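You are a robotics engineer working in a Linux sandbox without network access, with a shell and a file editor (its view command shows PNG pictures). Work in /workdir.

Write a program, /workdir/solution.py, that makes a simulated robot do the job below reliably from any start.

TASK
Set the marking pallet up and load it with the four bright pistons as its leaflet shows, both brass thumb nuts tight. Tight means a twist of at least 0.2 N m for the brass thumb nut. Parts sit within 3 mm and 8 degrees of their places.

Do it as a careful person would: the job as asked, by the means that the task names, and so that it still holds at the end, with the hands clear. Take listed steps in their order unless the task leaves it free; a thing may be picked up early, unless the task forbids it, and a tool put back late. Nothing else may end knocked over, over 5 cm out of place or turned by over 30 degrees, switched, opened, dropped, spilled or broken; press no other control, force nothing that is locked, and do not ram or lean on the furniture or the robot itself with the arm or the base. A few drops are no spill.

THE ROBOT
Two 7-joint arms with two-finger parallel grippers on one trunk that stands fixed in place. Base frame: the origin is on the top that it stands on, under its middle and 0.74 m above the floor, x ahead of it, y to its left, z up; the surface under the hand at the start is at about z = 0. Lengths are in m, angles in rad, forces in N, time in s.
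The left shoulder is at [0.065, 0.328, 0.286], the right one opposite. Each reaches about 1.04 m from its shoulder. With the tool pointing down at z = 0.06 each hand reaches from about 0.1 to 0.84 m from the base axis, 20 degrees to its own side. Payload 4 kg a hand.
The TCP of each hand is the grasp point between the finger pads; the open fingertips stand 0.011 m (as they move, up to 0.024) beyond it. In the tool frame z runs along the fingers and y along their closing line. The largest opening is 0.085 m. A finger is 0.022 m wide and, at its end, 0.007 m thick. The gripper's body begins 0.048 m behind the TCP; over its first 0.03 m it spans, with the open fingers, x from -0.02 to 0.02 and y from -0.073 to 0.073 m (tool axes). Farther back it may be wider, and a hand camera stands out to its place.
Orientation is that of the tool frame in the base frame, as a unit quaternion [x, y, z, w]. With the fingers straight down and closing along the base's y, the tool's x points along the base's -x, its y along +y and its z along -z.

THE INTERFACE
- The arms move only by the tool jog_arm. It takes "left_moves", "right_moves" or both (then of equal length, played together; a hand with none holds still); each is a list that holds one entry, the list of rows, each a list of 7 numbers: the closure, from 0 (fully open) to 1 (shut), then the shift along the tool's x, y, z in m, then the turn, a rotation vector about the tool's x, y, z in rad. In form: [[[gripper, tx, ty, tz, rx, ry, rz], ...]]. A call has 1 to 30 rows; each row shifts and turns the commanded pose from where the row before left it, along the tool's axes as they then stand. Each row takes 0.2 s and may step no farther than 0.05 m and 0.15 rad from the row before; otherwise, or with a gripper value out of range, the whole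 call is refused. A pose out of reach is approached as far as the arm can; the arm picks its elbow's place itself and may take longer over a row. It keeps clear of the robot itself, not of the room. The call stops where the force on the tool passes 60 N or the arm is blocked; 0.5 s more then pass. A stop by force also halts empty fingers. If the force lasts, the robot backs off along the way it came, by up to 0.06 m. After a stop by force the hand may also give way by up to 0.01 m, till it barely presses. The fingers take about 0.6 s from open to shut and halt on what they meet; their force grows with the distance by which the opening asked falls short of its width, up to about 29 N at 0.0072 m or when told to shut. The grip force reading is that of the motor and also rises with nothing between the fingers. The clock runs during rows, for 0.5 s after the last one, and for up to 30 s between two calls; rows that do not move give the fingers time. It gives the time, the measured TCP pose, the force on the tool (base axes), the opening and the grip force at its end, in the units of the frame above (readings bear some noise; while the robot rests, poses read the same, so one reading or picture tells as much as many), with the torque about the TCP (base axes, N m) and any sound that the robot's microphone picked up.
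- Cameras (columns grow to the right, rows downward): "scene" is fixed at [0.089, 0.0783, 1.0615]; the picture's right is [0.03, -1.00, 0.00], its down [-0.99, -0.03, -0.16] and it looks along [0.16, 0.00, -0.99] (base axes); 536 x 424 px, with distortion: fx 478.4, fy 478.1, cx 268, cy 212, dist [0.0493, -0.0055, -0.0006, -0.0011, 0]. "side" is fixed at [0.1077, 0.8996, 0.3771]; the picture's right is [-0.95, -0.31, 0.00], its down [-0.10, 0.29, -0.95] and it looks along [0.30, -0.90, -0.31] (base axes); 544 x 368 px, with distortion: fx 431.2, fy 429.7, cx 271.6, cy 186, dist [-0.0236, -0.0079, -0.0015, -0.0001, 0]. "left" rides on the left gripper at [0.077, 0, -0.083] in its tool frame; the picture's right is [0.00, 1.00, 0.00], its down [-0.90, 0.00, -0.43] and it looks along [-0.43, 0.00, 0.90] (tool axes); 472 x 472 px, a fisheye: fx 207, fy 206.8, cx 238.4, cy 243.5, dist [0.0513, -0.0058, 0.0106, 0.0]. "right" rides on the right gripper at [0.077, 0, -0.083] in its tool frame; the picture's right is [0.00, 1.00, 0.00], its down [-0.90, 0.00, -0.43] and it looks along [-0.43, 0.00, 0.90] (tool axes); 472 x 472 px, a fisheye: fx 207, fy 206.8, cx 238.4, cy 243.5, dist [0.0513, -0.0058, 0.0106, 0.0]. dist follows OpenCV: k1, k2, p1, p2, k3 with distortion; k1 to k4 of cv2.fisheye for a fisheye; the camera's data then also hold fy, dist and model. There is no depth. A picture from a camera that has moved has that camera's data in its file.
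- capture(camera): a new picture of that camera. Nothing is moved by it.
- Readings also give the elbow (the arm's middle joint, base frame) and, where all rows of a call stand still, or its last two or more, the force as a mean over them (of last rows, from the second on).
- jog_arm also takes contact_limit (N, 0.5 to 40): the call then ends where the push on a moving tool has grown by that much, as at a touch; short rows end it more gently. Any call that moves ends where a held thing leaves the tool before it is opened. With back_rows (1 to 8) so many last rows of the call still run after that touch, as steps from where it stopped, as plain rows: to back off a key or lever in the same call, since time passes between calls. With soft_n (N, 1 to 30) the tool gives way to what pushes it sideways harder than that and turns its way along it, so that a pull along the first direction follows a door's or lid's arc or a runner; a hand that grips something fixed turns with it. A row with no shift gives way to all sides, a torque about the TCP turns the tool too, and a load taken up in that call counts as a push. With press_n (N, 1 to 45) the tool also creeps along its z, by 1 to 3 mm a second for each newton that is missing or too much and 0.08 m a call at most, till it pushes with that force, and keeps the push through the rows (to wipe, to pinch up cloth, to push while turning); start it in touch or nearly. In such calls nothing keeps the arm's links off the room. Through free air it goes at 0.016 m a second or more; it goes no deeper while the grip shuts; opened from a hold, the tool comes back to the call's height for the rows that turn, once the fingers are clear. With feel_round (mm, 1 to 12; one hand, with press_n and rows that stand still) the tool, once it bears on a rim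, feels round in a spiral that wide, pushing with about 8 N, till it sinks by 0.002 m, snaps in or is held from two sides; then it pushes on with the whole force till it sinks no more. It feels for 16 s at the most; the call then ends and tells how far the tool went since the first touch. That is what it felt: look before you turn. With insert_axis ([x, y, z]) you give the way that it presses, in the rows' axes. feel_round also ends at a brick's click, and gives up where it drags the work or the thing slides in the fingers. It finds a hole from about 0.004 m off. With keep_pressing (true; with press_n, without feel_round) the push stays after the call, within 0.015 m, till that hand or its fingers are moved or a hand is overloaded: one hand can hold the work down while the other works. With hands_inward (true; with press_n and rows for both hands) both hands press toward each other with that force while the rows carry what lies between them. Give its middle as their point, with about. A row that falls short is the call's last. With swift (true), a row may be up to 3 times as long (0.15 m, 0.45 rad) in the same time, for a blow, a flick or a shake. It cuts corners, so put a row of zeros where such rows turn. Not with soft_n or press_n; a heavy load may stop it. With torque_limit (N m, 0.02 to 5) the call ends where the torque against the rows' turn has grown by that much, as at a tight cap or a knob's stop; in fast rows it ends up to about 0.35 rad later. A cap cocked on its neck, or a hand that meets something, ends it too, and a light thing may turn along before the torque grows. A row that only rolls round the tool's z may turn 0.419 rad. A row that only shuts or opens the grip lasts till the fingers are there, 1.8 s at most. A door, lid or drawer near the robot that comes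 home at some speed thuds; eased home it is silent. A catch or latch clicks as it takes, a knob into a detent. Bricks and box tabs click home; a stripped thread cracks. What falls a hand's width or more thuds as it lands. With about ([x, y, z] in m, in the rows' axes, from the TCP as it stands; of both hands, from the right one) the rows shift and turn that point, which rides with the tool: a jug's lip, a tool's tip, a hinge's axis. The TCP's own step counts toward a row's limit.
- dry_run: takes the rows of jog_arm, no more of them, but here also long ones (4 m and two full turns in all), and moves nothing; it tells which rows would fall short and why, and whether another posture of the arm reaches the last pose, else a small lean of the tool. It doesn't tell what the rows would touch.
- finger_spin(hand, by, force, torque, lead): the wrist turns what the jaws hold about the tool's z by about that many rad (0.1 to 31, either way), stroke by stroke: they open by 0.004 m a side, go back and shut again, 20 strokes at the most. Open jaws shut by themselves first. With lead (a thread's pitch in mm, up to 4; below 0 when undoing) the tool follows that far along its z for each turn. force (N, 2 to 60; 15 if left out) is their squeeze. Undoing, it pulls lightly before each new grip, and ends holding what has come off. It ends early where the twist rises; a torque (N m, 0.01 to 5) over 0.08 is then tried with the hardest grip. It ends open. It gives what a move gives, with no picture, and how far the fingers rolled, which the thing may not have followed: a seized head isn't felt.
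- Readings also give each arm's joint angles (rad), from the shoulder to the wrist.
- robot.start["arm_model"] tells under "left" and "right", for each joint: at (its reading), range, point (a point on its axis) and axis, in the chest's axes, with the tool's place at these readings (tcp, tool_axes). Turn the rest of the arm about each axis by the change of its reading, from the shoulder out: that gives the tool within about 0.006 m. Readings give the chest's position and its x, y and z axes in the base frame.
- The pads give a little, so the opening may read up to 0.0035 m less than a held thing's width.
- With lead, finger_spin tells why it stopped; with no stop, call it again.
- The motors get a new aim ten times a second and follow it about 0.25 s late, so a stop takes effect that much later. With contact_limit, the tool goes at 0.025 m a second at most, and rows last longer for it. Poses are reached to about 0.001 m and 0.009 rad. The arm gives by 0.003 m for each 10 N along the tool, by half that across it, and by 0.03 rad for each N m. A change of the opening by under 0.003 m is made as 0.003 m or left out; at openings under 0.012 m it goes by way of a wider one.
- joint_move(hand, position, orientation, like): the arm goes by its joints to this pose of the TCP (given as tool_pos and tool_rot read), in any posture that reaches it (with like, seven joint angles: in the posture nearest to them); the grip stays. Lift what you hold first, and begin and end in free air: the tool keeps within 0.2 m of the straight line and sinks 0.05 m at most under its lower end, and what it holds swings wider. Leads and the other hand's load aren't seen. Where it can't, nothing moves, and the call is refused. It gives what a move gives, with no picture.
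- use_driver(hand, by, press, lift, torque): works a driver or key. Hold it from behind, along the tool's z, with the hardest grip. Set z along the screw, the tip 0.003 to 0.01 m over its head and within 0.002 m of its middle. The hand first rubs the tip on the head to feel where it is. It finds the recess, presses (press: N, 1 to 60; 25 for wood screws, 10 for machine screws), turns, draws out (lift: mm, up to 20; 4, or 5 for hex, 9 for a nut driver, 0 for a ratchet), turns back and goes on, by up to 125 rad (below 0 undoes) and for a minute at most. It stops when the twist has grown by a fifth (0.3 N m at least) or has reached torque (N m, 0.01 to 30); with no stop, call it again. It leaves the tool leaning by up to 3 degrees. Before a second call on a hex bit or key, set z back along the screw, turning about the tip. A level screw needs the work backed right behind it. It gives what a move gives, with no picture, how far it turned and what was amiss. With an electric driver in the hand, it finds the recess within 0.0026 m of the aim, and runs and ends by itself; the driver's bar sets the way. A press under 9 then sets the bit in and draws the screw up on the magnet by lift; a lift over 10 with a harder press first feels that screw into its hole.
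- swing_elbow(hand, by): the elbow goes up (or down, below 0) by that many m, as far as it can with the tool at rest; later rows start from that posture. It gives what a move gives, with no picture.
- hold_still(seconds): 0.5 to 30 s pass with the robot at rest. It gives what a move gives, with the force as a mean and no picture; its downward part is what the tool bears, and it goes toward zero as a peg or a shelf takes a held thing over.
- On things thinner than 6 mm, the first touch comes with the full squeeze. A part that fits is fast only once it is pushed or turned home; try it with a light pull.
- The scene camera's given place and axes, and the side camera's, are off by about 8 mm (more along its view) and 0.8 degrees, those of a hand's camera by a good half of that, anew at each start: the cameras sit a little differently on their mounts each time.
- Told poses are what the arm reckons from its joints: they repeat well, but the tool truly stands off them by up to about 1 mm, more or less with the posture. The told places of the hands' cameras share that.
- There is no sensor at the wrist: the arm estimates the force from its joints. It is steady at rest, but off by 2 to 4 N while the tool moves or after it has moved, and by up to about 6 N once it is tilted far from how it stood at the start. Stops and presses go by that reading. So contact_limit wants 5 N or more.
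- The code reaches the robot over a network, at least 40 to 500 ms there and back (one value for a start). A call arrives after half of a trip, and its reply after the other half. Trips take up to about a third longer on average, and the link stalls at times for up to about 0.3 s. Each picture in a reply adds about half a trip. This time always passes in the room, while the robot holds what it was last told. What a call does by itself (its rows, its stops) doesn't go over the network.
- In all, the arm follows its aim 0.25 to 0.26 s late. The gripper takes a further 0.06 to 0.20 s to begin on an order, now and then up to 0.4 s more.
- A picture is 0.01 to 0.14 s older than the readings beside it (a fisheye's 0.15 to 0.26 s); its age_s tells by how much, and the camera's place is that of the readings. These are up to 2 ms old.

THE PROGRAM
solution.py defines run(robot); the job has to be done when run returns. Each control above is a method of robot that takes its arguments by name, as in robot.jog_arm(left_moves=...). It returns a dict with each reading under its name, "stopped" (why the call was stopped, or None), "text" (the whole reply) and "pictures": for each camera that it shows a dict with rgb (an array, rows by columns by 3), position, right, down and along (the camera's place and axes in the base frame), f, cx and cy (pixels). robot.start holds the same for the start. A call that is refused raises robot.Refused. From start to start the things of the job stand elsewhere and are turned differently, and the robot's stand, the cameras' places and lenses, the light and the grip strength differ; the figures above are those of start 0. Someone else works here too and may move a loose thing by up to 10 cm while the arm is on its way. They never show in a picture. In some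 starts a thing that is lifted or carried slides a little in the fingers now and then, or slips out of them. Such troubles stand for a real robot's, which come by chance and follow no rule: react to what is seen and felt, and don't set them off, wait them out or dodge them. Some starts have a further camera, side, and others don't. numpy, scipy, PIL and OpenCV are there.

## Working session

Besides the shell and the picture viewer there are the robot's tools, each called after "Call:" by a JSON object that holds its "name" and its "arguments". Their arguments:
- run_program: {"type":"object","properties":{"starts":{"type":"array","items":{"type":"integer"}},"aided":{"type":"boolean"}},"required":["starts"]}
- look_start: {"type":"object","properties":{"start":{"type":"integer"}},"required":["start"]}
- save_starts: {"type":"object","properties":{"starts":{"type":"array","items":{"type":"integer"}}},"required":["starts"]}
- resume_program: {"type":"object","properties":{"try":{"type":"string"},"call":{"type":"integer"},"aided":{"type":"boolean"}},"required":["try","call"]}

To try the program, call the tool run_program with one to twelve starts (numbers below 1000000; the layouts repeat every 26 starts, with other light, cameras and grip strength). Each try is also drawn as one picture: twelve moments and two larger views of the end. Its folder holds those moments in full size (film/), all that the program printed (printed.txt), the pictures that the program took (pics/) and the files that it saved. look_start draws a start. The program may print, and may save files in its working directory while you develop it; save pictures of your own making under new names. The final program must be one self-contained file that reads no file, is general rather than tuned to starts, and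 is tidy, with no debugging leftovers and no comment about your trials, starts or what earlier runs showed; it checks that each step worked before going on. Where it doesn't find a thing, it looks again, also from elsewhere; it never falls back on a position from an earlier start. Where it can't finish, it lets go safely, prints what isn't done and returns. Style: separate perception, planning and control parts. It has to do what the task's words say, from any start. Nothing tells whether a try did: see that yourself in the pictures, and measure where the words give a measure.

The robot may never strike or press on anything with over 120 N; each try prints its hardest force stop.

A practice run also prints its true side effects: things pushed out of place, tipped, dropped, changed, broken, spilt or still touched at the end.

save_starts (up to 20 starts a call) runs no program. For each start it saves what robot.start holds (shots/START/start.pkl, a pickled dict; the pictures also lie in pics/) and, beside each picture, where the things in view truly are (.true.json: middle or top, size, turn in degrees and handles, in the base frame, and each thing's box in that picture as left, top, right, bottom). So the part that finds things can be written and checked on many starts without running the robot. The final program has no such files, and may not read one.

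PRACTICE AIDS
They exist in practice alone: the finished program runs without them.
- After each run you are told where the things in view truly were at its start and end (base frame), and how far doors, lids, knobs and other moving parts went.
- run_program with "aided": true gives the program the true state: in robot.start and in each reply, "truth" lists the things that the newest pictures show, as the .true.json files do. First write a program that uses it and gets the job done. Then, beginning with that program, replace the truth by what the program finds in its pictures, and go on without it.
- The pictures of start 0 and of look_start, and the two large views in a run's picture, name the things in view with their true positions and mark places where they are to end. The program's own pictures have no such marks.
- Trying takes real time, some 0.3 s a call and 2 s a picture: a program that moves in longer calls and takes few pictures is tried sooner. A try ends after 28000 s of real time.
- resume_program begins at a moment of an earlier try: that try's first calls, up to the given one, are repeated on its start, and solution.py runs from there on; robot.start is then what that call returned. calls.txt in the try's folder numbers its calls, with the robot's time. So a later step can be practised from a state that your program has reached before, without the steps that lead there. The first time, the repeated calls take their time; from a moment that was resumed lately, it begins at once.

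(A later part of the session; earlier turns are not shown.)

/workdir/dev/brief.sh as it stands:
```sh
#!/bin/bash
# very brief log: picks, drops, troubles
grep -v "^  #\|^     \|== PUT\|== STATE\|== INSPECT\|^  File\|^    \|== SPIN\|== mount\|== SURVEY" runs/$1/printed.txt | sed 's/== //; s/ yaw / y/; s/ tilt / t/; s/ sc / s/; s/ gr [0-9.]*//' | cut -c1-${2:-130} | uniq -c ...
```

Call:
{"name": "run_program", "arguments": {"starts": [211,215,217,220,226,210]}}

```text
start 211: the program ran to its end; ended at 1315 s after 515 calls; force stops 0; side effects: none; picture: runs/042_start211/film.png
truly, at the start (base frame, m): marking pallet middle [0.278, 0.596, 0.045], turned 177.0 degrees; blue spigot middle [0.208, 0.905, 0.027], turned -3.0 degrees; index pin middle [0.56, 0.882, 0.016], turned -17.0 degrees; wide bright piston middle [0.117, 0.622, 0.023], turned 108.0 degrees; red spigot middle [0.098, 0.81, 0.018], turned 11.0 degrees; index pin middle [0.128, 0.702, 0.016], turned 110.0 degrees; narrow bright piston middle [0.112, 0.514, 0.02], turned 142.0 degrees; red spigot middle [0.277, 0.899, 0.031], turned -3.0 degrees; index pin middle [0.036, 0.847, 0.016], turned -157.0 degrees; narrow bright piston middle [0.125, 0.423, 0.02], turned 7.0 degrees; blue spigot middle [0.273, 0.804, 0.027], turned -3.0 degrees; index pin middle [0.136, 0.96, 0.016], turned -80.0 degrees; wide bright piston middle [0.162, 0.272, 0.023], turned -95.0 degrees; spacer sleeve middle [0.391, 0.918, 0.046], turned -93.0 degrees; spacer sleeve middle [0.389, 0.87, 0.046], turned -93.0 degrees; mask plate middle [0.326, 0.369, 0.013], turned -3.0 degrees
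truly, at the end (base frame, m): marking pallet middle [0.278, 0.596, 0.045], turned 177.0 degrees; blue spigot middle [0.321, 0.647, 0.025], turned 177.0 degrees; index pin middle [0.234, 0.516, 0.024], turned -80.0 degrees; wide bright piston middle [0.236, 0.558, 0.047], turned 178.0 degrees; red spigot middle [0.316, 0.54, 0.029], turned -3.0 degrees; index pin middle [0.323, 0.676, 0.024], turned 92.0 degrees; narrow bright piston middle [0.316, 0.555, 0.051], turned 177.0 degrees; red spigot middle [0.241, 0.652, 0.029], turned 177.0 degrees; narrow bright piston middle [0.24, 0.638, 0.051], turned -4.0 degrees; blue spigot middle [0.236, 0.546, 0.025], turned -3.0 degrees; index pin middle [0.315, 0.513, 0.024], turned -112.0 degrees; wide bright piston middle [0.32, 0.635, 0.047], turned 178.0 degrees; spacer sleeve middle [0.19, 0.601, 0.044], turned 39.0 degrees; spacer sleeve middle [0.367, 0.592, 0.044], turned 39.0 degrees; mask plate middle [0.278, 0.597, 0.083], turned 177.0 degrees; lot tag middle [0.197, 0.684, 0.038], turned -2.0 degrees
 #493 l jog_a  [189.8 600.5 153.7] e[-0.2  0.3 -0.6] F[ 0.4 -0.4 -0.2] op 44.9 t 1086 
  #494 l jog_a {'contact_limit': 9} [189.4 600.1 110.7] e[-0.6 -0.1 -0.6] F[ 0.2 -0.3  0.8] op 44.9 t 1089 
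  #495 l finge {'by': 15.0, 'force': 15, 'torque': 0.32000000000000006, 'lead': 1.25} [190.2 600.6 108.7] e F[-0.4 -0.2  1.2] op 42.0 t 1153 fingers rolled: 14.137 | strokes: 6
  #496 l jog_a  [190.3 600.6 108.7] e[0.1 0.  0. ] F[-0.3 -0.2  1.2] op 44.9 t 1154 
  #497 l jog_a {'contact_limit': 9} [190.2 600.6 108.7] e[0.2 0.4 0.4] F[-0.3 -0.2  1.1] op 44.9 t 1155 
  #498 l finge {'by': 15.0, 'force': 15, 'torque': 0.32000000000000006, 'lead': 1.25} [189.8 600.9 104.8] e F[0.6 0.2 0.8] op 42.0 t 1214 fingers rolled: 12.566 | strokes: 5
  #499 l jog_a  [189.9 600.9 104.8] e[0.1 0.  0. ] F[0.7 0.2 0.9] op 44.9 t 1216 
  #500 l jog_a {'contact_limit': 9} [190.  600.9 105.6] e[0.  0.7 0.3] F[ 0.4  0.6 -0.1] op 44.9 t 1216 
  #501 l finge {'by': 15.0, 'force': 15, 'torque': 0.32000000000000006, 'lead': 1.25} [189.8 600.8 103.1] e F[ 0.   0.8 -0.6] op 42.0 t 1290 fingers rolled: 11.275 | strokes: 7 | stopped: the twist at the wrist rose to the torque asked for
  #502 l jog_a  [189.8 600.8 103.1] e[0. 0. 0.] F[-0.8  0.9  1.3] op 25.9 t 1291 
  #503 l jog_a  [189.8 601.  103.1] e[0.  0.2 0. ] F[ 1.5  0.  -0.5] op 25.9 t 1292 
  #504 l jog_a  [189.8 601.  103.1] e[0.  0.2 0. ] F[ 0.2  0.3 -0.4] op 35.3 t 1293 
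== TWIST 0.390
  #505 l jog_a  [189.8 601.  103. ] e[ 0.   0.2 -0.1] F[ 0.1  0.3 -0.3] op 43.9 t 1294 
  #506 l jog_a  [189.5 599.8 153.4] e[-0.3 -1.   0.3] F[0.7 0.5 0.2] op 43.9 t 1296 
  #507 capture
     seated thumb nut (190.1 599.5 73.3) yaw 177.2 tilt 0.1 sc 0.75 gr 0.89 S vs release d [-0.1  0.7 -0.2] r [ 0.1 -0.1  0. ] vs goal d [-0.1  0.7 -0.2] r [ 0.1 -0.1  0. ]
== INSPECT
  #508 l joint  [268.7 635.1 141.4] e F[0.4 1.4 1. ] op 43.9 t 1298 
  #509 l joint  [375.9 673.2 154.7] e F[-0.5  0.6 -0.5] op 43.9 t 1300 
  #510 l jog_a  [375.6 673.3 154.7] e[0.1 0.4 0.4] F[-0.5  0.5 -0.5] op 84.7 t 1302 
  #511 capture
  #512 l joint  [179.9 673.2 154.2] e F[-0.3  1.3  0.9] op 84.7 t 1304 
  #513 l jog_a  [180.3 672.8 154. ] e[ 0.  -0.1 -0.3] F[-0.1  1.3  0.7] op 84.7 t 1305 
  #514 capture
     pallet sup 0.88 n 475 d [ 0.   0.1 -0. ] r [0.1 0.1 0. ]
     pallet sup 0.88 n 488 d [-0.   0.  -0.9] r [0.1 0.1 0. ]
  #515 l joint  [308.1 623.9 497.6] e F[ 0.6 -0.1 -0.6] op 84.7 t 1315 
The pallet is set up and loaded; both nuts are tight.
real 1035 s cpu 105 s calls 515

start 215: the program ran to its end; ended at 1371 s after 516 calls; force stops 0; side effects: none; picture: runs/042_start215/film.png
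truly, at the start (base frame, m): marking pallet middle [0.287, 0.07, 0.045], turned -89.0 degrees; blue spigot middle [0.05, 0.209, 0.017], turned -84.0 degrees; index pin middle [0.548, 0.337, 0.016], turned -101.0 degrees; wide bright piston middle [0.098, 0.025, 0.023], turned 175.0 degrees; red spigot middle [0.034, 0.113, 0.018], turned -118.0 degrees; index pin middle [0.457, 0.15, 0.016], turned -116.0 degrees; narrow bright piston middle [0.255, -0.166, 0.02], turned 2.0 degrees; red spigot middle [0.259, 0.411, 0.023], turned 77.0 degrees; index pin middle [0.444, 0.107, 0.016], turned -9.0 degrees; narrow bright piston middle [0.162, -0.209, 0.02], turned -26.0 degrees; blue spigot middle [0.275, 0.251, 0.027], turned 0.0 degrees; index pin middle [0.326, 0.43, 0.016], turned 99.0 degrees; wide bright piston middle [0.194, -0.091, 0.023], turned -90.0 degrees; spacer sleeve middle [0.388, 0.37, 0.046], turned -90.0 degrees; spacer sleeve middle [0.388, 0.322, 0.046], turned -90.0 degrees; mask plate middle [0.407, -0.178, 0.013], turned -90.0 degrees
truly, at the end (base frame, m): marking pallet middle [0.287, 0.07, 0.045], turned -88.0 degrees; blue spigot middle [0.34, 0.032, 0.025], turned 92.0 degrees; index pin middle [0.206, 0.028, 0.024], turned -174.0 degrees; wide bright piston middle [0.246, 0.109, 0.047], turned 91.0 degrees; red spigot middle [0.234, 0.029, 0.029], turned -88.0 degrees; index pin middle [0.37, 0.033, 0.024], turned -130.0 degrees; narrow bright piston middle [0.326, 0.111, 0.051], turned -89.0 degrees; red spigot middle [0.34, 0.111, 0.029], turned 91.0 degrees; index pin middle [0.368, 0.112, 0.024], turned -67.0 degrees; narrow bright piston middle [0.248, 0.029, 0.051], turned -88.0 degrees; blue spigot middle [0.234, 0.108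, 0.025], turned -88.0 degrees; index pin middle [0.204, 0.108, 0.024], turned 131.0 degrees; wide bright piston middle [0.328, 0.031, 0.047], turned -90.0 degrees; spacer sleeve middle [0.289, -0.018, 0.044], turned -148.0 degrees; spacer sleeve middle [0.285, 0.158, 0.044], turned -133.0 degrees; mask plate middle [0.287, 0.07, 0.083], turned -88.0 degrees
287.9 -18.  154.2] e[-0.   0.4 -0.1] F[-1.3 -1.5  0.1] op 43.9 t 1152 
  #495 l jog_a {'contact_limit': 9} [288.1 -18.1 110.8] e[ 0.2  0.3 -0.5] F[ 0.9 -0.6  0. ] op 43.9 t 1155 
  #496 l finge {'by': 15.0, 'force': 15, 'torque': 0.32000000000000006, 'lead': 1.25} [288.9 -17.3 109.1] e F[-1.   1.8 -1.3] op 42.1 t 1216 fingers rolled: 14.992 | strokes: 6
  #497 l jog_a  [288.9 -17.3 109.1] e[0. 0. 0.] F[-1.   1.7 -1.5] op 44.9 t 1218 
  #498 l jog_a {'contact_limit': 9} [287.9 -18.2 108.1] e[-0.   0.2 -0.2] F[-0.8  2.  -0.1] op 44.9 t 1218 
  #499 l finge {'by': 15.0, 'force': 15, 'torque': 0.32000000000000006, 'lead': 1.25} [288.5 -17.9 105.7] e F[ 1.7  0.8 -1.9] op 42.1 t 1290 fingers rolled: 14.992 | strokes: 6
  #500 l jog_a  [288.5 -17.9 105.7] e[0. 0. 0.] F[ 1.7  0.7 -1.9] op 44.9 t 1291 
  #501 l jog_a {'contact_limit': 9} [288.4 -18.  105.4] e[0.5 0.4 0.1] F[ 1.4  1.5 -1.3] op 44.9 t 1292 
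  #502 l finge {'by': 15.0, 'force': 15, 'torque': 0.32000000000000006, 'lead': 1.25} [288.7 -17.8 104.4] e F[ 0.7  1.1 -1.6] op 42.1 t 1344 fingers rolled: 8.255 | strokes: 5 | stopped: the twist at the wrist rose to the torque asked for
  #503 l jog_a  [288.7 -17.8 104.4] e[0. 0. 0.] F[0.7 1.7 0.3] op 26.0 t 1346 
  #504 l jog_a  [288.8 -17.7 104.4] e[0.1 0.1 0. ] F[ 0.5  1.2 -1.6] op 26.0 t 1347 
  #505 l jog_a  [288.5 -17.9 104.4] e[-0.2 -0.1  0. ] F[ 0.7  1.6 -2. ] op 35.2 t 1348 
== TWIST 0.460
  #506 l jog_a  [288.5 -17.9 104.3] e[-0.2 -0.1 -0.1] F[ 0.7  1.4 -2. ] op 43.9 t 1349 
  #507 l jog_a  [288.6 -17.9 154.7] e[-0.1 -0.1  0.3] F[-0.1  1.3 -1. ] op 43.9 t 1351 
  #508 capture
     seated thumb nut (287.8 -18.4 73.7) yaw -88.5 tilt 0.1 sc 0.85 gr 0.86 S vs release d [-0.1 -0.1  0.2] r [ 0.1  0.  -0. ] vs goal d [-0.1 -0.1  0.2] r [ 0.1  0.  -0. ]
== INSPECT
  #509 l joint  [362.2 -27.9 154.3] e F[-0.9  0.7 -1.8] op 43.9 t 1356 
  #510 l jog_a  [362.3 -27.9 154.3] e[-0.4  0.2  0. ] F[-0.8  0.7 -1.6] op 85.1 t 1358 
  #511 capture
  #512 l joint  [362.4 167.6 154.6] e F[ 1.  -0.6 -0.3] op 85.1 t 1360 
  #513 l jog_a  [362.4 167.3 154.5] e[-0.3  0.2  0.2] F[ 0.8 -0.2 -0.4] op 85.1 t 1361 
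  #514 capture
     pallet sup 0.84 n 512 d [-0.1 -0.2  0.4] r [ 0.1 -0.1  0.1]
     pallet sup 0.76 n 452 d [-0.2 -0.   0.2] r [ 0.2 -0.1  0. ]
  #515 l joint  [463.6 407.8 316. ] e F[-0.8  0.8  0.7] op 85.1 t 1367 
  #516 l joint  [307.6 623.7 497.9] e F[ 0.1 -0.5  0.1] op 85.1 t 1371 
The pallet is set up and loaded; both nuts are tight.
real 1046 s cpu 96 s calls 516

start 217: the program ran to its end; ended at 1314 s after 510 calls; force stops 0; side effects: none; picture: runs/042_start217/film.png
truly, at the start (base frame, m): marking pallet middle [0.249, 0.561, 0.045], turned -3.0 degrees; blue spigot middle [0.165, 0.881, 0.017], turned 25.0 degrees; index pin middle [0.455, 0.924, 0.016], turned 19.0 degrees; wide bright piston middle [0.057, 0.487, 0.023], turned 75.0 degrees; red spigot middle [0.058, 0.757, 0.018], turned -75.0 degrees; index pin middle [0.619, 0.919, 0.016], turned -167.0 degrees; narrow bright piston middle [0.465, 0.507, 0.02], turned 129.0 degrees; red spigot middle [0.162, 0.731, 0.018], turned -135.0 degrees; index pin middle [0.473, 0.661, 0.016], turned -23.0 degrees; narrow bright piston middle [0.269, 0.331, 0.02], turned 162.0 degrees; blue spigot middle [0.612, 0.842, 0.017], turned 115.0 degrees; index pin middle [0.39, 0.923, 0.016], turned -170.0 degrees; wide bright piston middle [0.16, 0.303, 0.023], turned 175.0 degrees; spacer sleeve middle [0.438, 0.87, 0.046], turned -90.0 degrees; spacer sleeve middle [0.438, 0.822, 0.046], turned -90.0 degrees; mask plate middle [0.429, 0.274, 0.013], turned -81.0 degrees
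truly, at the end (base frame, m): marking pallet middle [0.249, 0.561, 0.045], turned -3.0 degrees; blue spigot middle [0.291, 0.611, 0.025], turned 177.0 degrees; index pin middle [0.293, 0.641, 0.024], turned -135.0 degrees; wide bright piston middle [0.29, 0.599, 0.047], turned -6.0 degrees; red spigot middle [0.212, 0.618, 0.029], turned 176.0 degrees; index pin middle [0.284, 0.477, 0.024], turned 55.0 degrees; narrow bright piston middle [0.212, 0.603, 0.051], turned -2.0 degrees; red spigot middle [0.285, 0.505, 0.029], turned -4.0 degrees; index pin middle [0.204, 0.482, 0.024], turned -176.0 degrees; narrow bright piston middle [0.286, 0.519, 0.051], turned 176.0 degrees; blue spigot middle [0.206, 0.511, 0.025], turned -4.0 degrees; index pin middle [0.213, 0.645, 0.024], turned -8.0 degrees; wide bright piston middle [0.206, 0.524, 0.047], turned 175.0 degrees; spacer sleeve middle [0.161, 0.566, 0.044], turned 71.0 degrees; spacer sleeve middle [0.337, 0.556, 0.044], turned 42.0 degrees; mask plate middle [0.248, 0.561, 0.083], turned -3.0 degrees
 1092 
  #488 l jog_a  [161.6 566.9 154.3] e[ 0.1 -0.2  0. ] F[1.7 1.  0.9] op 44.0 t 1093 
  #489 l jog_a {'contact_limit': 9} [161.4 566.8 110.7] e[-0.1 -0.3 -0.6] F[0.4 0.2 1.8] op 44.0 t 1096 
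  #490 l finge {'by': 15.0, 'force': 15, 'torque': 0.32000000000000006, 'lead': 1.25} [161.  566.5 108.6] e F[1.1 0.2 1.1] op 39.2 t 1160 fingers rolled: 14.137 | strokes: 6
  #491 l jog_a  [161.1 566.5 108.5] e[ 0.1  0.  -0.1] F[1.1 0.1 1.1] op 44.0 t 1161 
  #492 l jog_a {'contact_limit': 9} [160.9 566.5 108.7] e[-0.6 -0.6  0.4] F[0.2 1.1 1.3] op 44.0 t 1162 
  #493 l finge {'by': 15.0, 'force': 15, 'torque': 0.32000000000000006, 'lead': 1.25} [161.2 566.5 107.3] e F[-0.3  0.7 -1.3] op 39.2 t 1221 fingers rolled: 12.566 | strokes: 5
  #494 l jog_a  [161.1 566.5 107.3] e[-0.1  0.   0. ] F[-0.3  0.7 -1.3] op 44.0 t 1222 
  #495 l jog_a {'contact_limit': 9} [161.2 566.9 105.7] e[-0.3 -0.2  0.4] F[-0.5  1.1 -0.6] op 44.0 t 1223 
  #496 l finge {'by': 15.0, 'force': 15, 'torque': 0.32000000000000006, 'lead': 1.25} [161.1 566.8 103.8] e F[0.8 1.3 0.5] op 39.2 t 1288 fingers rolled: 11.24 | strokes: 6 | stopped: the twist at the wrist rose to the torque asked for
  #497 l jog_a  [161.1 566.7 103.8] e[ 0.  -0.1  0. ] F[1.2 1.5 0.6] op 25.9 t 1290 
  #498 l jog_a  [160.9 567.2 103.8] e[-0.2  0.4  0. ] F[1.8 0.  0.8] op 25.9 t 1290 
  #499 l jog_a  [160.9 567.1 103.8] e[-0.2  0.3  0. ] F[0.8 0.2 0.5] op 35.2 t 1291 
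== TWIST 0.540
  #500 l jog_a  [160.9 567.1 103.7] e[-0.2  0.3 -0.1] F[0.9 0.2 0.5] op 44.0 t 1292 
  #501 l jog_a  [161.2 566.  153.9] e[ 0.1 -0.8  0.1] F[-0.2  1.  -0.5] op 44.0 t 1294 
  #502 capture
     seated thumb nut (161.8 566.4 73.4) yaw -3.2 tilt 0.1 sc 0.78 gr 0.85 S vs release d [ 0.3 -0.6 -0.1] r [0.1 0.1 0. ] vs goal d [ 0.3 -0.6 -0.1] r [0.1 0.1 0. ]
== INSPECT
  #503 l joint  [241.6 600.9 142.7] e F[ 1.3 -0.5  0.2] op 44.0 t 1297 
  #504 l joint  [347.4 639.2 154.3] e F[0.6 0.7 0.2] op 44.0 t 1299 
  #505 l jog_a  [347.3 639.1 154.1] e[ 0.4  0.  -0.2] F[0.5 0.7 0.2] op 85.1 t 1300 
  #506 capture
  #507 l joint  [151.1 639.3 154.7] e F[1.5 1.3 0.3] op 85.1 t 1303 
  #508 l jog_a  [151.4 639.2 153.9] e[-0.3  0.1 -0.4] F[1.7 1.  0.1] op 85.1 t 1304 
  #509 capture
     pallet sup 0.89 n 466 d [ 0.  -0.6  0.1] r [ 0.  -0.1  0.1]
     pallet sup 0.86 n 459 d [-0.6 -0.  -0.3] r [ 0.2 -0.1  0.1]
  #510 l joint  [308.  623.5 497.2] e F[0.6 0.7 0.1] op 85.1 t 1314 
The pallet is set up and loaded; both nuts are tight.
real 1022 s cpu 103 s calls 510

start 220: the program ran to its end; ended at 1613 s after 512 calls; force stops 0; side effects: none; picture: runs/042_start220/film.png
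truly, at the start (base frame, m): marking pallet middle [0.306, 0.304, 0.045], turned -93.0 degrees; blue spigot middle [0.101, 0.509, 0.017], turned -138.0 degrees; index pin middle [0.145, 0.616, 0.016], turned 47.0 degrees; wide bright piston middle [0.146, 0.156, 0.023], turned -153.0 degrees; red spigot middle [0.137, 0.259, 0.018], turned -2.0 degrees; index pin middle [0.056, 0.655, 0.016], turned 122.0 degrees; narrow bright piston middle [0.136, 0.058, 0.02], turned 173.0 degrees; red spigot middle [0.321, 0.656, 0.027], turned 8.0 degrees; index pin middle [0.268, 0.666, 0.016], turned 11.0 degrees; narrow bright piston middle [0.237, 0.131, 0.02], turned -172.0 degrees; blue spigot middle [0.275, 0.501, 0.027], turned 0.0 degrees; index pin middle [0.446, 0.342, 0.016], turned 95.0 degrees; wide bright piston middle [0.222, 0.026, 0.023], turned -159.0 degrees; spacer sleeve middle [0.388, 0.62, 0.046], turned -90.0 degrees; spacer sleeve middle [0.388, 0.572, 0.046], turned -90.0 degrees; mask plate middle [0.407, 0.072, 0.013], turned -90.0 degrees
truly, at the end (base frame, m): marking pallet middle [0.306, 0.304, 0.045], turned -93.0 degrees; index pin middle [0.386, 0.261, 0.024], turned -134.0 degrees; wide bright piston middle [0.344, 0.263, 0.047], turned -89.0 degrees; red spigot middle [0.25, 0.267, 0.029], turned -91.0 degrees; index pin middle [0.389, 0.34, 0.024], turned 164.0 degrees; narrow bright piston middle [0.265, 0.267, 0.051], turned -91.0 degrees; red spigot middle [0.362, 0.341, 0.029], turned 87.0 degrees; index pin middle [0.226, 0.348, 0.024], turned 97.0 degrees; narrow bright piston middle [0.348, 0.342, 0.051], turned -92.0 degrees; blue spigot middle [0.357, 0.262, 0.025], turned 89.0 degrees; index pin middle [0.223, 0.268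, 0.024], turned -102.0 degrees; wide bright piston middle [0.268, 0.346, 0.047], turned -95.0 degrees; spacer sleeve middle [0.311, 0.392, 0.044], turned 101.0 degrees; spacer sleeve middle [0.302, 0.216, 0.044], turned -34.0 degrees; mask plate middle [0.306, 0.305, 0.083], turned -93.0 degrees; lot tag middle [0.217, 0.223, 0.038], turned -93.0 degrees
e F[-0.8  0.1 -2.2] op 35.3 t 1376 
  #491 l jog_a  [301.3 216.9 153.8] e[-0.3  0.2 -0.5] F[-1.   0.1 -2.3] op 44.1 t 1377 
  #492 l jog_a {'contact_limit': 9} [301.5 216.7 110.8] e[-0.1 -0.  -0.5] F[-0.7 -1.2 -0.5] op 44.1 t 1380 
  #493 l finge {'by': 15.0, 'force': 15, 'torque': 0.32000000000000006, 'lead': 1.25} [301.9 217.  107.7] e F[ 0.5 -2.2 -0.7] op 41.6 t 1442 fingers rolled: 14.137 | strokes: 6
  #494 l jog_a  [301.9 217.  107.7] e[0. 0. 0.] F[ 0.5 -2.1 -0.5] op 44.4 t 1444 
  #495 l jog_a {'contact_limit': 9} [301.4 217.  108.8] e[-0.2  0.3  0.5] F[ 0.3 -1.9 -0.8] op 44.4 t 1445 
  #496 l finge {'by': 15.0, 'force': 15, 'torque': 0.32000000000000006, 'lead': 1.25} [302.8 215.7 105.6] e F[-1.2 -1.7 -2. ] op 41.3 t 1517 fingers rolled: 14.992 | strokes: 6
  #497 l jog_a  [302.7 215.7 105.6] e[-0.1  0.   0. ] F[-1.2 -1.6 -1.9] op 44.1 t 1518 
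  #498 l jog_a {'contact_limit': 9} [301.2 216.4 105.8] e[-0.4 -0.3  0.5] F[-1.  -1.4 -1.8] op 44.1 t 1519 
  #499 l finge {'by': 15.0, 'force': 15, 'torque': 0.32000000000000006, 'lead': 1.25} [302.7 216.5 103.7] e F[ 0.  -1.2 -1.8] op 39.2 t 1572 fingers rolled: 9.233 | strokes: 5 | stopped: the twist at the wrist rose to the torque asked for
  #500 l jog_a  [302.6 216.5 103.7] e[-0.1  0.   0. ] F[-0.1 -1.6 -1.3] op 25.9 t 1574 
  #501 l jog_a  [302.7 216.4 103.7] e[ 0.  -0.1  0. ] F[ 0.3 -2.  -1.5] op 25.9 t 1575 
  #502 l jog_a  [302.9 216.4 103.7] e[ 0.2 -0.1  0. ] F[ 0.3 -1.8 -1.3] op 35.3 t 1576 
== TWIST 0.570
  #503 l jog_a  [302.8 216.4 103.6] e[ 0.1 -0.1 -0.1] F[ 0.2 -1.8 -1.3] op 44.1 t 1578 
  #504 l jog_a  [302.2 216.5 154. ] e[-0.5  0.   0.3] F[-0.3 -0.8 -1.1] op 44.1 t 1580 
  #505 capture
     seated thumb nut (301.0 216.6 73.3) yaw -92.7 tilt 0.1 sc 0.81 gr 0.86 S vs release d [ 0.1 -0.5 -0.2] r [ 0.1  0.  -0. ] vs goal d [ 0.1 -0.5 -0.2] r [0.1 0.  0. ]
== INSPECT
  #506 l joint  [354.6 190.4 154.3] e F[-0.8 -1.2 -0.7] op 44.1 t 1583 
  #507 l jog_a  [354.5 190.4 154.5] e[-0.3  0.   0.2] F[-0.9 -1.2 -0.8] op 84.7 t 1585 
  #508 capture
  #509 l joint  [405.3 379.7 154.2] e F[ 0.2 -0.8 -1.1] op 84.7 t 1602 
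  #510 l jog_a  [405.4 379.6 154.2] e[ 0.   0.6 -0.1] F[ 0.2 -0.8 -0.9] op 84.7 t 1603 
  #511 capture
     pallet sup 0.83 n 434 d [ 0.6 -0.   0.2] r [ 0.1 -0.1 -0. ]
     pallet sup 0.89 n 448 d [ 0.1 -0.2 -0.2] r [-0.2 -0.  -0. ]
  #512 l joint  [307.7 622.8 497.3] e F[ 0.6 -1.7 -2.3] op 84.7 t 1613 
The pallet is set up and loaded; both nuts are tight.
real 1159 s cpu 112 s calls 512

start 226: the program ran to its end; ended at 1383 s after 543 calls; force stops 0; side effects: none; picture: runs/042_start226/film.png
truly, at the start (base frame, m): marking pallet middle [0.345, 0.06, 0.045], turned -90.0 degrees; blue spigot middle [0.204, 0.256, 0.021], turned 31.0 degrees; index pin middle [0.492, 0.1, 0.016], turned -96.0 degrees; wide bright piston middle [0.036, -0.166, 0.023], turned -165.0 degrees; red spigot middle [0.122, 0.124, 0.018], turned 53.0 degrees; index pin middle [0.128, 0.289, 0.016], turned 159.0 degrees; narrow bright piston middle [0.489, -0.018, 0.02], turned 172.0 degrees; red spigot middle [0.309, 0.422, 0.021], turned -136.0 degrees; index pin middle [0.405, 0.421, 0.016], turned 139.0 degrees; narrow bright piston middle [0.145, -0.048, 0.02], turned 102.0 degrees; blue spigot middle [0.325, 0.251, 0.027], turned 0.0 degrees; index pin middle [0.48, 0.063, 0.016], turned 60.0 degrees; wide bright piston middle [0.269, -0.126, 0.023], turned 148.0 degrees; spacer sleeve middle [0.438, 0.37, 0.046], turned -90.0 degrees; spacer sleeve middle [0.438, 0.322, 0.046], turned -90.0 degrees; mask plate middle [0.457, -0.178, 0.013], turned -90.0 degrees
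truly, at the end (base frame, m): marking pallet middle [0.345, 0.06, 0.045], turned -90.0 degrees; blue spigot middle [0.397, 0.02, 0.025], turned 91.0 degrees; index pin middle [0.262, 0.02, 0.024], turned -111.0 degrees; wide bright piston middle [0.305, 0.099, 0.047], turned -87.0 degrees; red spigot middle [0.291, 0.02, 0.029], turned -90.0 degrees; index pin middle [0.427, 0.099, 0.024], turned -126.0 degrees; narrow bright piston middle [0.385, 0.099, 0.051], turned 89.0 degrees; red spigot middle [0.399, 0.099, 0.029], turned 90.0 degrees; index pin middle [0.263, 0.1, 0.024], turned 34.0 degrees; narrow bright piston middle [0.305, 0.02, 0.051], turned 89.0 degrees; blue spigot middle [0.293, 0.099, 0.025], turned -89.0 degrees; index pin middle [0.427, 0.02, 0.024], turned -15.0 degrees; wide bright piston middle [0.385, 0.019, 0.047], turned 91.0 degrees; spacer sleeve middle [0.345, 0.148, 0.044], turned -119.0 degrees; spacer sleeve middle [0.345, -0.027, 0.044], turned -165.0 degrees; mask plate middle [0.345, 0.06, 0.083], turned -90.0 degrees

  #521 l jog_a  [345.1 -28.2 154.3] e[ 0.2 -0.3  0. ] F[ 0.3 -0.5  0.2] op 44.8 t 1170 
  #522 l jog_a {'contact_limit': 9} [345.  -27.6 111.1] e[ 0.1  0.3 -0.2] F[ 1.  -1.2  1. ] op 44.8 t 1173 
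  #523 l finge {'by': 15.0, 'force': 15, 'torque': 0.32000000000000006, 'lead': 1.25} [344.5 -27.9 107.6] e F[0.8 0.1 0.7] op 40.3 t 1233 fingers rolled: 13.963 | strokes: 5
  #524 l jog_a  [344.5 -27.9 107.6] e[0. 0. 0.] F[0.8 0.2 0.5] op 44.5 t 1234 
  #525 l jog_a {'contact_limit': 9} [344.5 -28.  108.8] e[-0.4 -0.1  0.5] F[ 1.1 -0.9  1.3] op 44.5 t 1234 
  #526 l finge {'by': 15.0, 'force': 15, 'torque': 0.32000000000000006, 'lead': 1.25} [344.4 -28.2 107.1] e F[0.2 0.5 1.8] op 39.0 t 1305 fingers rolled: 14.992 | strokes: 6
  #527 l jog_a  [344.4 -28.3 107.1] e[ 0.  -0.1  0. ] F[0.2 0.5 1.7] op 44.5 t 1306 
  #528 l jog_a {'contact_limit': 9} [345.  -27.9 105.1] e[ 0.1 -0.  -0.2] F[-0.1  0.7  1.1] op 44.5 t 1307 
  #529 l finge {'by': 15.0, 'force': 15, 'torque': 0.32000000000000006, 'lead': 1.25} [343.2 -28.3 103.3] e F[ 0.2 -0.2  1. ] op 39.7 t 1360 fingers rolled: 9.25 | strokes: 5 | stopped: the twist at the wrist rose to the torque asked for
  #530 l jog_a  [343.2 -28.4 103.4] e[ 0.  -0.1  0.1] F[0.2 0.3 1. ] op 25.9 t 1361 
  #531 l jog_a  [343.4 -28.2 103.3] e[0.2 0.1 0. ] F[ 0.3 -1.2  1.9] op 26.9 t 1362 
  #532 l jog_a  [343.5 -28.2 103.3] e[0.3 0.1 0. ] F[ 0.8 -1.2  1.6] op 35.2 t 1363 
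== TWIST 0.340
  #533 l jog_a  [343.5 -28.2 103.2] e[ 0.3  0.1 -0.1] F[ 0.8 -1.2  1.6] op 44.2 t 1364 
  #534 l jog_a  [343.4 -28.7 153.8] e[ 0.2 -0.4  0.5] F[ 1.5 -0.9  1.2] op 44.2 t 1365 
  #535 capture
     seated thumb nut (344.8 -28.0 73.5) yaw -90.2 tilt 0.0 sc 0.83 gr 0.85 S vs release d [ 0.1 -0.1 -0. ] r [ 0. -0. -0.] vs goal d [ 0.1 -0.1 -0. ] r [ 0. -0. -0.]
== INSPECT
  #536 l joint  [422.1 -38.  154. ] e F[1.3 0.  1.5] op 44.2 t 1368 
  #537 l jog_a  [422.1 -37.9 154. ] e[-0.1 -0.4 -0.3] F[ 1.3 -0.1  1.6] op 85.1 t 1370 
  #538 capture
  #539 l joint  [422.1 157.8 154.2] e F[0.7 0.2 1. ] op 85.1 t 1372 
  #540 l jog_a  [422.1 157.7 154.1] e[-0.1 -0.1 -0.2] F[0.5 0.1 1.1] op 85.1 t 1372 
  #541 capture
     pallet sup 0.93 n 466 d [ 0.1 -0.2  0.2] r [-0.1  0.   0. ]
     pallet sup 0.90 n 458 d [ 0.1 -0.2 -0.3] r [ 0.   0.1 -0. ]
  #542 l joint  [485.1 422.6 321.3] e F[0.7 0.3 0.3] op 85.1 t 1378 
  #543 l joint  [308.  623.4 497.7] e F[ 1.3 -0.3  1.9] op 85.1 t 1383 
The pallet is set up and loaded; both nuts are tight.
real 1087 s cpu 122 s calls 543

start 210: the program ran to its end; ended at 1349 s after 525 calls; force stops 0; side effects: none; picture: runs/042_start210/film.png
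truly, at the start (base frame, m): marking pallet middle [0.293, 0.508, 0.045], turned -179.0 degrees; blue spigot middle [0.205, 0.798, 0.027], turned 0.0 degrees; index pin middle [0.016, 0.715, 0.016], turned 45.0 degrees; wide bright piston middle [0.034, 0.44, 0.023], turned -83.0 degrees; red spigot middle [0.111, 0.661, 0.018], turned 113.0 degrees; index pin middle [0.132, 0.75, 0.016], turned 149.0 degrees; narrow bright piston middle [0.059, 0.211, 0.02], turned 57.0 degrees; red spigot middle [0.382, 0.879, 0.018], turned 98.0 degrees; index pin middle [0.452, 0.472, 0.016], turned 26.0 degrees; narrow bright piston middle [0.215, 0.33, 0.02], turned -124.0 degrees; blue spigot middle [0.275, 0.701, 0.027], turned 0.0 degrees; index pin middle [0.183, 0.897, 0.016], turned 124.0 degrees; wide bright piston middle [0.255, 0.205, 0.023], turned 60.0 degrees; spacer sleeve middle [0.388, 0.82, 0.046], turned -90.0 degrees; spacer sleeve middle [0.388, 0.772, 0.046], turned -90.0 degrees; mask plate middle [0.403, 0.259, 0.013], turned -88.0 degrees
truly, at the end (base frame, m): marking pallet middle [0.294, 0.508, 0.045], turned -179.0 degrees; blue spigot middle [0.333, 0.561, 0.025], turned 180.0 degrees; index pin middle [0.253, 0.589, 0.024], turned 1.0 degrees; wide bright piston middle [0.334, 0.548, 0.047], turned -1.0 degrees; red spigot middle [0.253, 0.562, 0.029], turned -180.0 degrees; index pin middle [0.335, 0.427, 0.024], turned 121.0 degrees; narrow bright piston middle [0.253, 0.547, 0.051], turned -180.0 degrees; red spigot middle [0.334, 0.455, 0.029], turned 2.0 degrees; index pin middle [0.333, 0.591, 0.024], turned 27.0 degrees; narrow bright piston middle [0.334, 0.469, 0.051], turned 5.0 degrees; blue spigot middle [0.255, 0.455, 0.025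], turned 1.0 degrees; index pin middle [0.255, 0.425, 0.024], turned -85.0 degrees; wide bright piston middle [0.255, 0.467, 0.047], turned -177.0 degrees; mask plate middle [0.293, 0.508, 0.083], turned 1.0 degrees; lot tag middle [0.207, 0.591, 0.038], turned 2.0 degrees; brass thumb nut middle [0.382, 0.509, 0.082], turned -101.0 degrees
03 l jog_a  [205.4 506.4 154.2] e[-0.2 -0.  -0.1] F[ 0.3 -0.9  2.3] op 44.5 t 1149 
  #504 l jog_a {'contact_limit': 9} [205.6 506.2 110.9] e[-0.  -0.2 -0.4] F[ 1.5 -1.2  3. ] op 44.5 t 1151 
  #505 l finge {'by': 15.0, 'force': 15, 'torque': 0.32000000000000006, 'lead': 1.25} [205.5 507.5 107.9] e F[1.  0.3 1.6] op 41.6 t 1213 fingers rolled: 14.992 | strokes: 6
  #506 l jog_a  [205.5 507.5 107.9] e[0. 0. 0.] F[0.9 0.2 1.6] op 44.9 t 1214 
  #507 l jog_a {'contact_limit': 9} [206.3 506.1 108. ] e[ 0.7 -0.3 -0.3] F[-0.5 -0.6  2.3] op 44.9 t 1215 
  #508 l finge {'by': 15.0, 'force': 15, 'torque': 0.32000000000000006, 'lead': 1.25} [204.8 507.1 104.7] e F[ 1.2 -0.6  1.3] op 41.6 t 1279 fingers rolled: 14.992 | strokes: 6
  #509 l jog_a  [204.8 507.1 104.6] e[ 0.   0.  -0.1] F[ 1.3 -0.5  1.3] op 44.5 t 1280 
  #510 l jog_a {'contact_limit': 9} [205.4 506.5 105.3] e[-0.2  0.1  0. ] F[ 0.  -0.1  1.2] op 44.5 t 1281 
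  #511 l finge {'by': 15.0, 'force': 15, 'torque': 0.32000000000000006, 'lead': 1.25} [204.9 506.9 103.4] e F[ 0.5 -1.4  1.2] op 41.2 t 1324 fingers rolled: 7.854 | strokes: 5 | stopped: the twist at the wrist rose to the torque asked for
  #512 l jog_a  [204.9 506.9 103.4] e[0. 0. 0.] F[ 1.1 -1.4  1.2] op 26.0 t 1325 
  #513 l jog_a  [205.  507.1 103.4] e[0.1 0.2 0. ] F[ 0.5 -1.   2. ] op 26.0 t 1326 
  #514 l jog_a  [205.  507.  103.4] e[0.1 0.1 0. ] F[-0.6 -0.4  1.9] op 35.6 t 1327 
== TWIST 0.320
  #515 l jog_a  [205.  507.  103.3] e[ 0.1  0.1 -0.1] F[-0.7 -0.5  1.9] op 44.5 t 1328 
  #516 l jog_a  [204.8 506.6 153.7] e[-0.1 -0.3  0.3] F[0.4 0.5 0.7] op 44.5 t 1330 
  #517 capture
     seated thumb nut (204.1 505.7 73.5) yaw -179.3 tilt 0.1 sc 0.85 gr 0.91 S vs release d [1.6 0.8 0. ] r [-0.1 -0.  -0. ] vs goal d [1.6 0.8 0. ] r [-0.1 -0.   0. ]
== INSPECT
  #518 l joint  [271.9 514.1 154.2] e F[ 0.  -0.3  2.3] op 44.5 t 1333 
  #519 l joint  [391.6 584.6 154. ] e F[-0.3 -0.3  1.7] op 44.5 t 1336 
  #520 l jog_a  [391.4 584.6 153.8] e[ 0.2  0.  -0.5] F[ 0.3 -0.1  1.4] op 85.2 t 1337 
  #521 capture
  #522 l joint  [195.5 584.2 154.7] e F[1.1 0.2 2.1] op 85.2 t 1339 
  #523 l jog_a  [196.  584.3 154.5] e[ 0.  -0.3  0.2] F[1.  0.1 2. ] op 85.2 t 1340 
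  #524 capture
     pallet sup 0.91 n 475 d [ 0.6 -0.1 -0.2] r [0.  0.1 0.1]
     pallet sup 0.90 n 467 d [ 0.2 -0.4 -0.3] r [ 0.1 -0.   0.1]
  #525 l joint  [307.7 623.6 496.7] e F[-0.1 -0.6  0.3] op 85.2 t 1349 
The pallet is set up and loaded; both nuts are tight.
real 1058 s cpu 117 s calls 525
```

```bash
cd /workdir; for s in 211 215 217 220 226 210; do echo "== $s"; bash dev/brief.sh 042_start$s 110 | grep -i "trouble\|slip\|again\|lost\|not \|no way" | head -12; done
```

```text
== 211
== 215
== 217
== 220
== 226
the mask plate is not where it was seen
== 210
```

View /workdir/runs/042_start217/film.png

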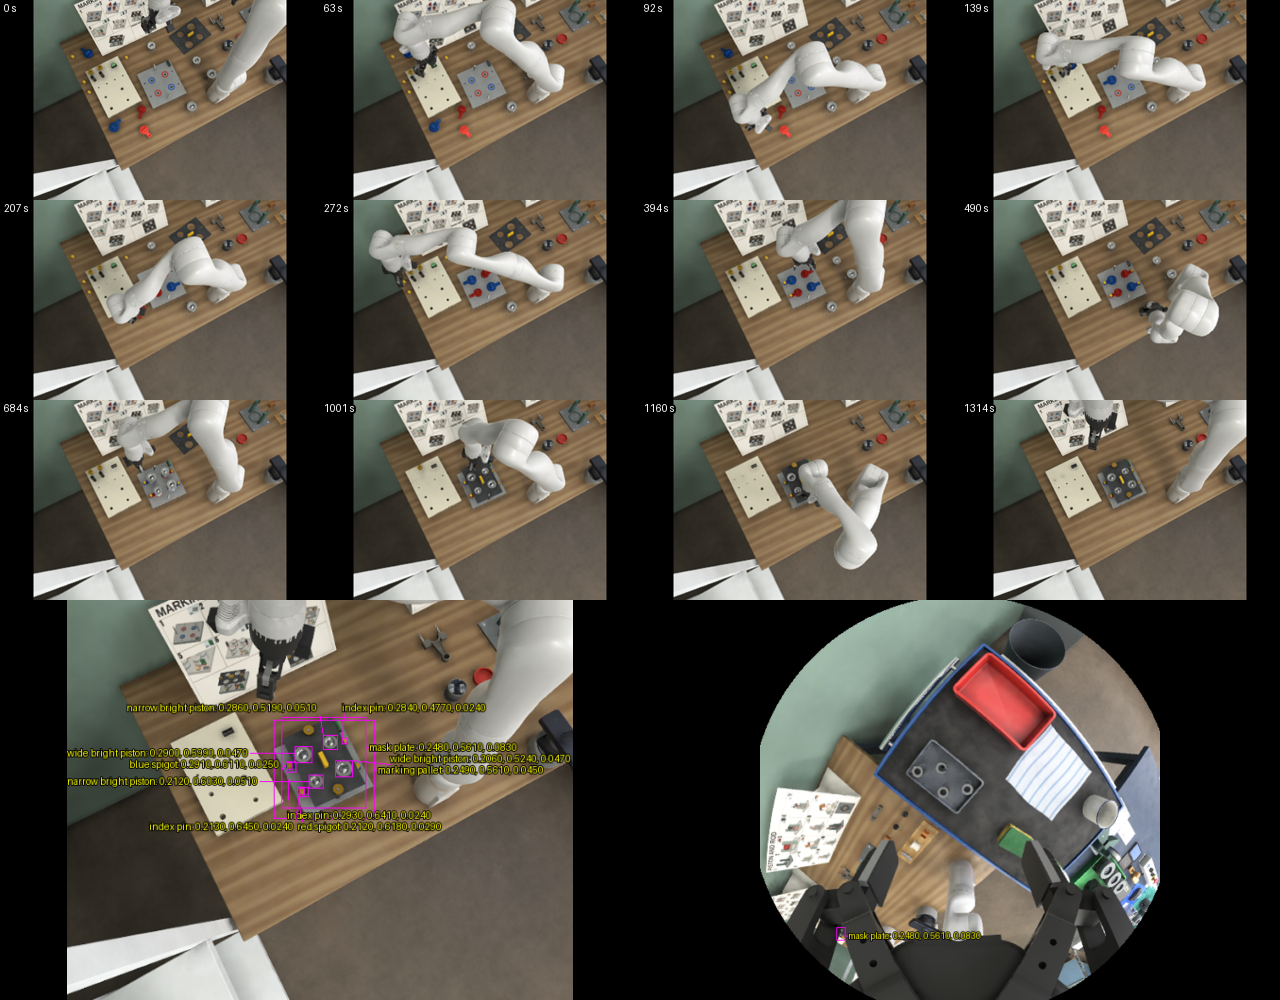

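```bash
cd /workdir; for s in 211 215 217 220 226 210; do echo "== $s"; grep -v "^  #\|^     \|^==" runs/042_start$s/printed.txt | cut -c1-140 | uniq -c | head -12; done; for s in 182 183 184 185 186 187; do echo "== $s"; cat runs/040_start$s/printed.txt | cut -c1-140 | uniq -c | head -8; done
```

```text
== 211
      1 The pallet is set up and loaded; both nuts are tight.
      1 real 1035 s cpu 105 s calls 515
== 215
      1 The pallet is set up and loaded; both nuts are tight.
      1 real 1046 s cpu 96 s calls 516
== 217
      1 The pallet is set up and loaded; both nuts are tight.
      1 real 1022 s cpu 103 s calls 510
== 220
      1 The pallet is set up and loaded; both nuts are tight.
      1 real 1159 s cpu 112 s calls 512
== 226
      1 the index pin is in its place already
      1 the mask plate is not where it was seen
      1 The pallet is set up and loaded; both nuts are tight.
      1 real 1087 s cpu 122 s calls 543
== 210
      1 The pallet is set up and loaded; both nuts are tight.
      1 real 1058 s cpu 117 s calls 525
== 182
      1 the blue spigot is not where it was seen
      1 The pallet is set up and loaded; both nuts are tight.
== 183
      1 the fingers met something on their way to the narrow piston
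      1 the narrow piston is not where it was seen
      1 The pallet is set up and loaded; both nuts are tight.
== 184
      1 The pallet is set up and loaded; both nuts are tight.
== 185
      1 the red spigot slipped out of the fingers
      1 the red spigot is not where it was seen
      1 The pallet is set up and loaded; both nuts are tight.
== 186
      1 The pallet is set up and loaded; both nuts are tight.
== 187
      1 The pallet is set up and loaded; both nuts are tight.
```

```bash
cd /workdir; bash dev/brief.sh 042_start211 140 | head -40; grep -n -A14 "== PICK\|== TAKE" runs/042_start211/printed.txt | cut -c1-150 | sed -n '1,5p'
```

```text
PICK blue spigot (207.7 916.2 20.0) y-2.7 t0.0 s0.96 S left cost 0.5 pitch 0 grip 0 goal 1.6s
PICK blue spigot (272.5 816.1 20.0) y-2.5 t0.0 s0.94 S left cost 0.6 pitch 0 grip 0 goal 0.1s
PICK red spigot (277.6 913.0 20.0) y-2.9 t0.0 s0.94 S left cost 0.6 pitch 0 grip 0 goal 1.5s
PICK red spigot (93.9 825.4 10.5) y11.4 t11.9 s0.90 L left cost 0.7 pitch 0 grip 0 goal 0.2s
PICK index pin (35.4 846.8 16.0) y0.0 t0.0 s1.11 S left cost 0.6 pitch 0 grip 0 goal 1.3s
PICK index pin (126.9 701.5 16.0) y1.2 t0.0 s1.08 S left cost 0.5 pitch 0 grip 0 goal 1.0s
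PICK index pin (134.9 959.6 16.0) y-0.1 t0.0 s1.06 S left cost 0.8 pitch 0 grip 0 goal 1.8s
PICK index pin (558.8 881.6 16.0) y0.1 t0.0 s0.84 S left cost 5.8 pitch 30 grip 0 goal 4.9s
PICK wide piston (116.8 620.8 -0.0) y-74.1 t0.0 s1.05 S bore 6.2 left cost 0.2 pitch 8 grip 0 goal 1.2s
PICK wide piston (161.8 271.2 -0.0) y-90.6 t0.0 s1.10 S bore 0.2 left cost 3.7 pitch 30 grip 0 goal 6.7s
PICK narrow piston (125.6 422.1 -0.0) y7.6 t0.0 s1.00 S bore 9.7 left cost 2.5 pitch 30 grip 0 goal 3.5s
PICK narrow piston (111.7 513.3 -0.0) y-38.0 t0.0 s0.85 S bore 4.8 left cost 1.0 pitch 15 grip 0 goal 1.4s
PICK key (406.1 787.8 20.0) y84.1 t0.0 s0.88 S left cost 0.3 pitch 0 grip 0 goal 1.2s
PICK spacer sleeve (388.5 869.4 20.0) y0.1 t0.0 s1.09 S left cost 0.4 pitch 8 grip 0 goal 1.2s
PICK spacer sleeve (390.8 917.5 20.0) y0.1 t0.0 s0.91 S left cost 0.5 pitch 8 grip 0 goal 1.0s
PICK mask plate (326.0 369.2 0.0) y-3.3 t0.0 s0.95 S left cost 0.8 pitch 0 grip 0 goal 0.9s
PICK thumb nut (435.7 861.0 20.0) y-0.9 t0.0 s0.91 S left cost 0.8 pitch 0 grip 0 goal 1.1s
TWIST 0.500
PICK thumb nut (438.3 916.8 20.0) y0.1 t0.0 s0.83 S left cost 1.2 pitch 0 grip 0 goal 2.5s
TWIST 0.390
The pallet is set up and loaded; both nuts are tight.
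real 1035 s cpu 105 s calls 515
66:== PICK blue spigot (207.7 916.2 20.0) yaw -2.7 tilt 0.0 sc 0.96 gr 1.31 S left cost 0.5 pitch 0 grip 0 goal 1.6s
67-  #24 l joint  [207.3 916.4 127.2] e F[-0.6 -0.6 -0.7] op 85.2 t 102 
68-  #25 l jog_a  [207.4 916.3 127.2] e[-0.3  0.1 -0.2] F[-0.5 -0.4 -0.8] op 40.8 t 104 
69-  #26 capture
70-     focus blue spigot (207.8 916.3 20.0) yaw -2.7 tilt 0.0 sc 0.95 gr 0.99 S d [0.1 0.2 0. ] r [-0. -0. -0.]
```

```bash
cd /workdir; for r in $(ls runs | grep _start | cut -c1-3 | sort -u | tail -24); do n=0; k=0; f=0; for d in runs/${r}_start*; do [ -f $d/printed.txt ] || continue; n=$((n+1)); grep -q "slipped out" $d/printed.txt && k=$((k+1)); grep -qi "FORCED\|== DROP" $d/printed.txt && f=$((f+1)); done; echo "$r starts $n with-slip $k forced $f: $(ls -d runs/${r}_start* | sed 's/.*start//' | tr '\n' ' ')"; done; ls -d tmp/src_* ; grep -l LOW_CARRY tmp/src_*/65_planner.py; grep -n "def carry_lift" -A12 src/65_planner.py;  grep -n "def least_lift" -A8 src/65_planner.py; cat dev/drop.py
```

```text
019 starts 1 with-slip 0 forced 0: 17 
020 starts 3 with-slip 1 forced 0: 10 4 6 
021 starts 12 with-slip 4 forced 0: 13 14 18 19 2 20 25 4 5 6 8 9 
022 starts 4 with-slip 1 forced 0: 13 19 4 6 
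023 starts 5 with-slip 3 forced 0: 18 2 25 5 9 
024 starts 1 with-slip 0 forced 0: 9 
025 starts 4 with-slip 4 forced 4: 0 1 3 7 
026 starts 1 with-slip 0 forced 0: 7 
027 starts 1 with-slip 0 forced 0: 1 
028 starts 4 with-slip 4 forced 4: 34 36 37 38 
029 starts 5 with-slip 1 forced 0: 52 53 55 59 60 
030 starts 5 with-slip 1 forced 0: 62 63 64 66 67 
031 starts 5 with-slip 0 forced 0: 68 69 72 73 74 
032 starts 1 with-slip 0 forced 0: 73 
033 starts 1 with-slip 0 forced 0: 73 
034 starts 5 with-slip 3 forced 0: 100 75 76 82 99 
035 starts 5 with-slip 5 forced 5: 108 86 87 90 93 
036 starts 5 with-slip 5 forced 5: 104 105 107 111 117 
037 starts 6 with-slip 2 forced 0: 132 135 139 148 149 155 
038 starts 6 with-slip 5 forced 0: 158 162 169 170 175 181 
039 starts 6 with-slip 6 forced 6: 156 159 163 167 171 179 
040 starts 6 with-slip 1 forced 0: 182 183 184 185 186 187 
041 starts 6 with-slip 6 forced 6: 188 189 190 191 194 200 
042 starts 6 with-slip 0 forced 0: 210 211 215 217 220 226 
tmp/src_020
tmp/src_021
tmp/src_022
tmp/src_023
tmp/src_025
tmp/src_028
tmp/src_035
tmp/src_036
tmp/src_037
tmp/src_038
tmp/src_040
tmp/src_037/65_planner.py
tmp/src_038/65_planner.py
tmp/src_040/65_planner.py
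115:def carry_lift(kind, frame, height=CARRY_HEIGHT):
116-    """How far a part in this pose has to rise to be carried at a height."""
117-    return max(height - apply(frame, kind.model.hull)[:, 2].min(), 0.04)
118-
119-
120-@dataclass
121-class Target:
122-    """Poses that all put a part at one of its places, or on the bench with the cost of going on from there."""
123-
124-    frames: np.ndarray
125-    goal: np.ndarray = None
126-    cost: float = 0.0
127-
111:def least_lift(kind):
112-    return max(kind.entry + 0.008, 0.03)
113-
114-
115-def carry_lift(kind, frame, height=CARRY_HEIGHT):
116-    """How far a part in this pose has to rise to be carried at a height."""
117-    return max(height - apply(frame, kind.model.hull)[:, 2].min(), 0.04)
118-
119-


# ---------------- dev test: opens the fingers now and then after a lift, to practise picking up fallen parts ----------------
QUOTA = {BLUE_SPIGOT: 2, RED_SPIGOT: 1, PIN: 2, WIDE_PISTON: 1, NARROW_PISTON: 1, KEY: 1, SLEEVE: 1, MASK: 0, NUT: 1}
_take = Handler.take
def take(h, part, arm, station):
    if 'rng' not in DEV: DEV['rng'] = np.random.default_rng(int(abs(h.scene.pallet[0, 3]) * 1e7) + DEV.get('seed', 0))
    rng, kind, fresh = DEV['rng'], part.kind, not part.fallen and DEV.get('just') is not part.kind
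    _take(h, part, arm, station)
    DEV['just'] = None
    if QUOTA[kind] and fresh:
        QUOTA[kind] -= 1; DEV['just'] = kind
        arm = h.scout.arm
        way = unit((h.scene.pallet - arm.tool)[:3, 3] * [1, 1, 0]) * rng.uniform(0, 0.05) + rng.normal(0, 0.004, 3) - rng.uniform(0, 0.03) * Z
        arm.jog(shifted(arm.aim, way) @ pose(matrix=rotation(rng.normal(0, 0.06, 3))), contact_limit=12)
        print('== DROP', kind.name, show(arm.tool @ arm.hold))
        arm.set_opening(arm.opening + 0.006); arm.set_opening(0)
        DEV['refund'] = 1
        h.scout.check_load(arm)
Handler.take = take
GIVEN_UP = []
_open = Scene.open_goals
Scene.open_goals = lambda sc, kind: [] if kind in GIVEN_UP else _open(sc, kind)
def work(j):
    tries = {kind: 12 + 2 * len(kind.goals) for kind in STEPS}
    while kind := j.scene.next_kind():
        if tries[kind] <= 0:
            print('== GIVE UP', kind.name); GIVEN_UP.append(kind)
            if kind in SPIGOTS or kind in (SLEEVE, MASK): return
            continue
        tries[kind] -= 1
        try:
            j.advance(kind)
            if not j.scene.open_goals(kind): j.scout.inspect()
        except Trouble as trouble:
            print(trouble); j.free_hands(); tries[kind] -= 3 * isinstance(trouble, Fruitless)
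        tries[kind] += DEV.pop('refund', 0)
Job.work = work
```

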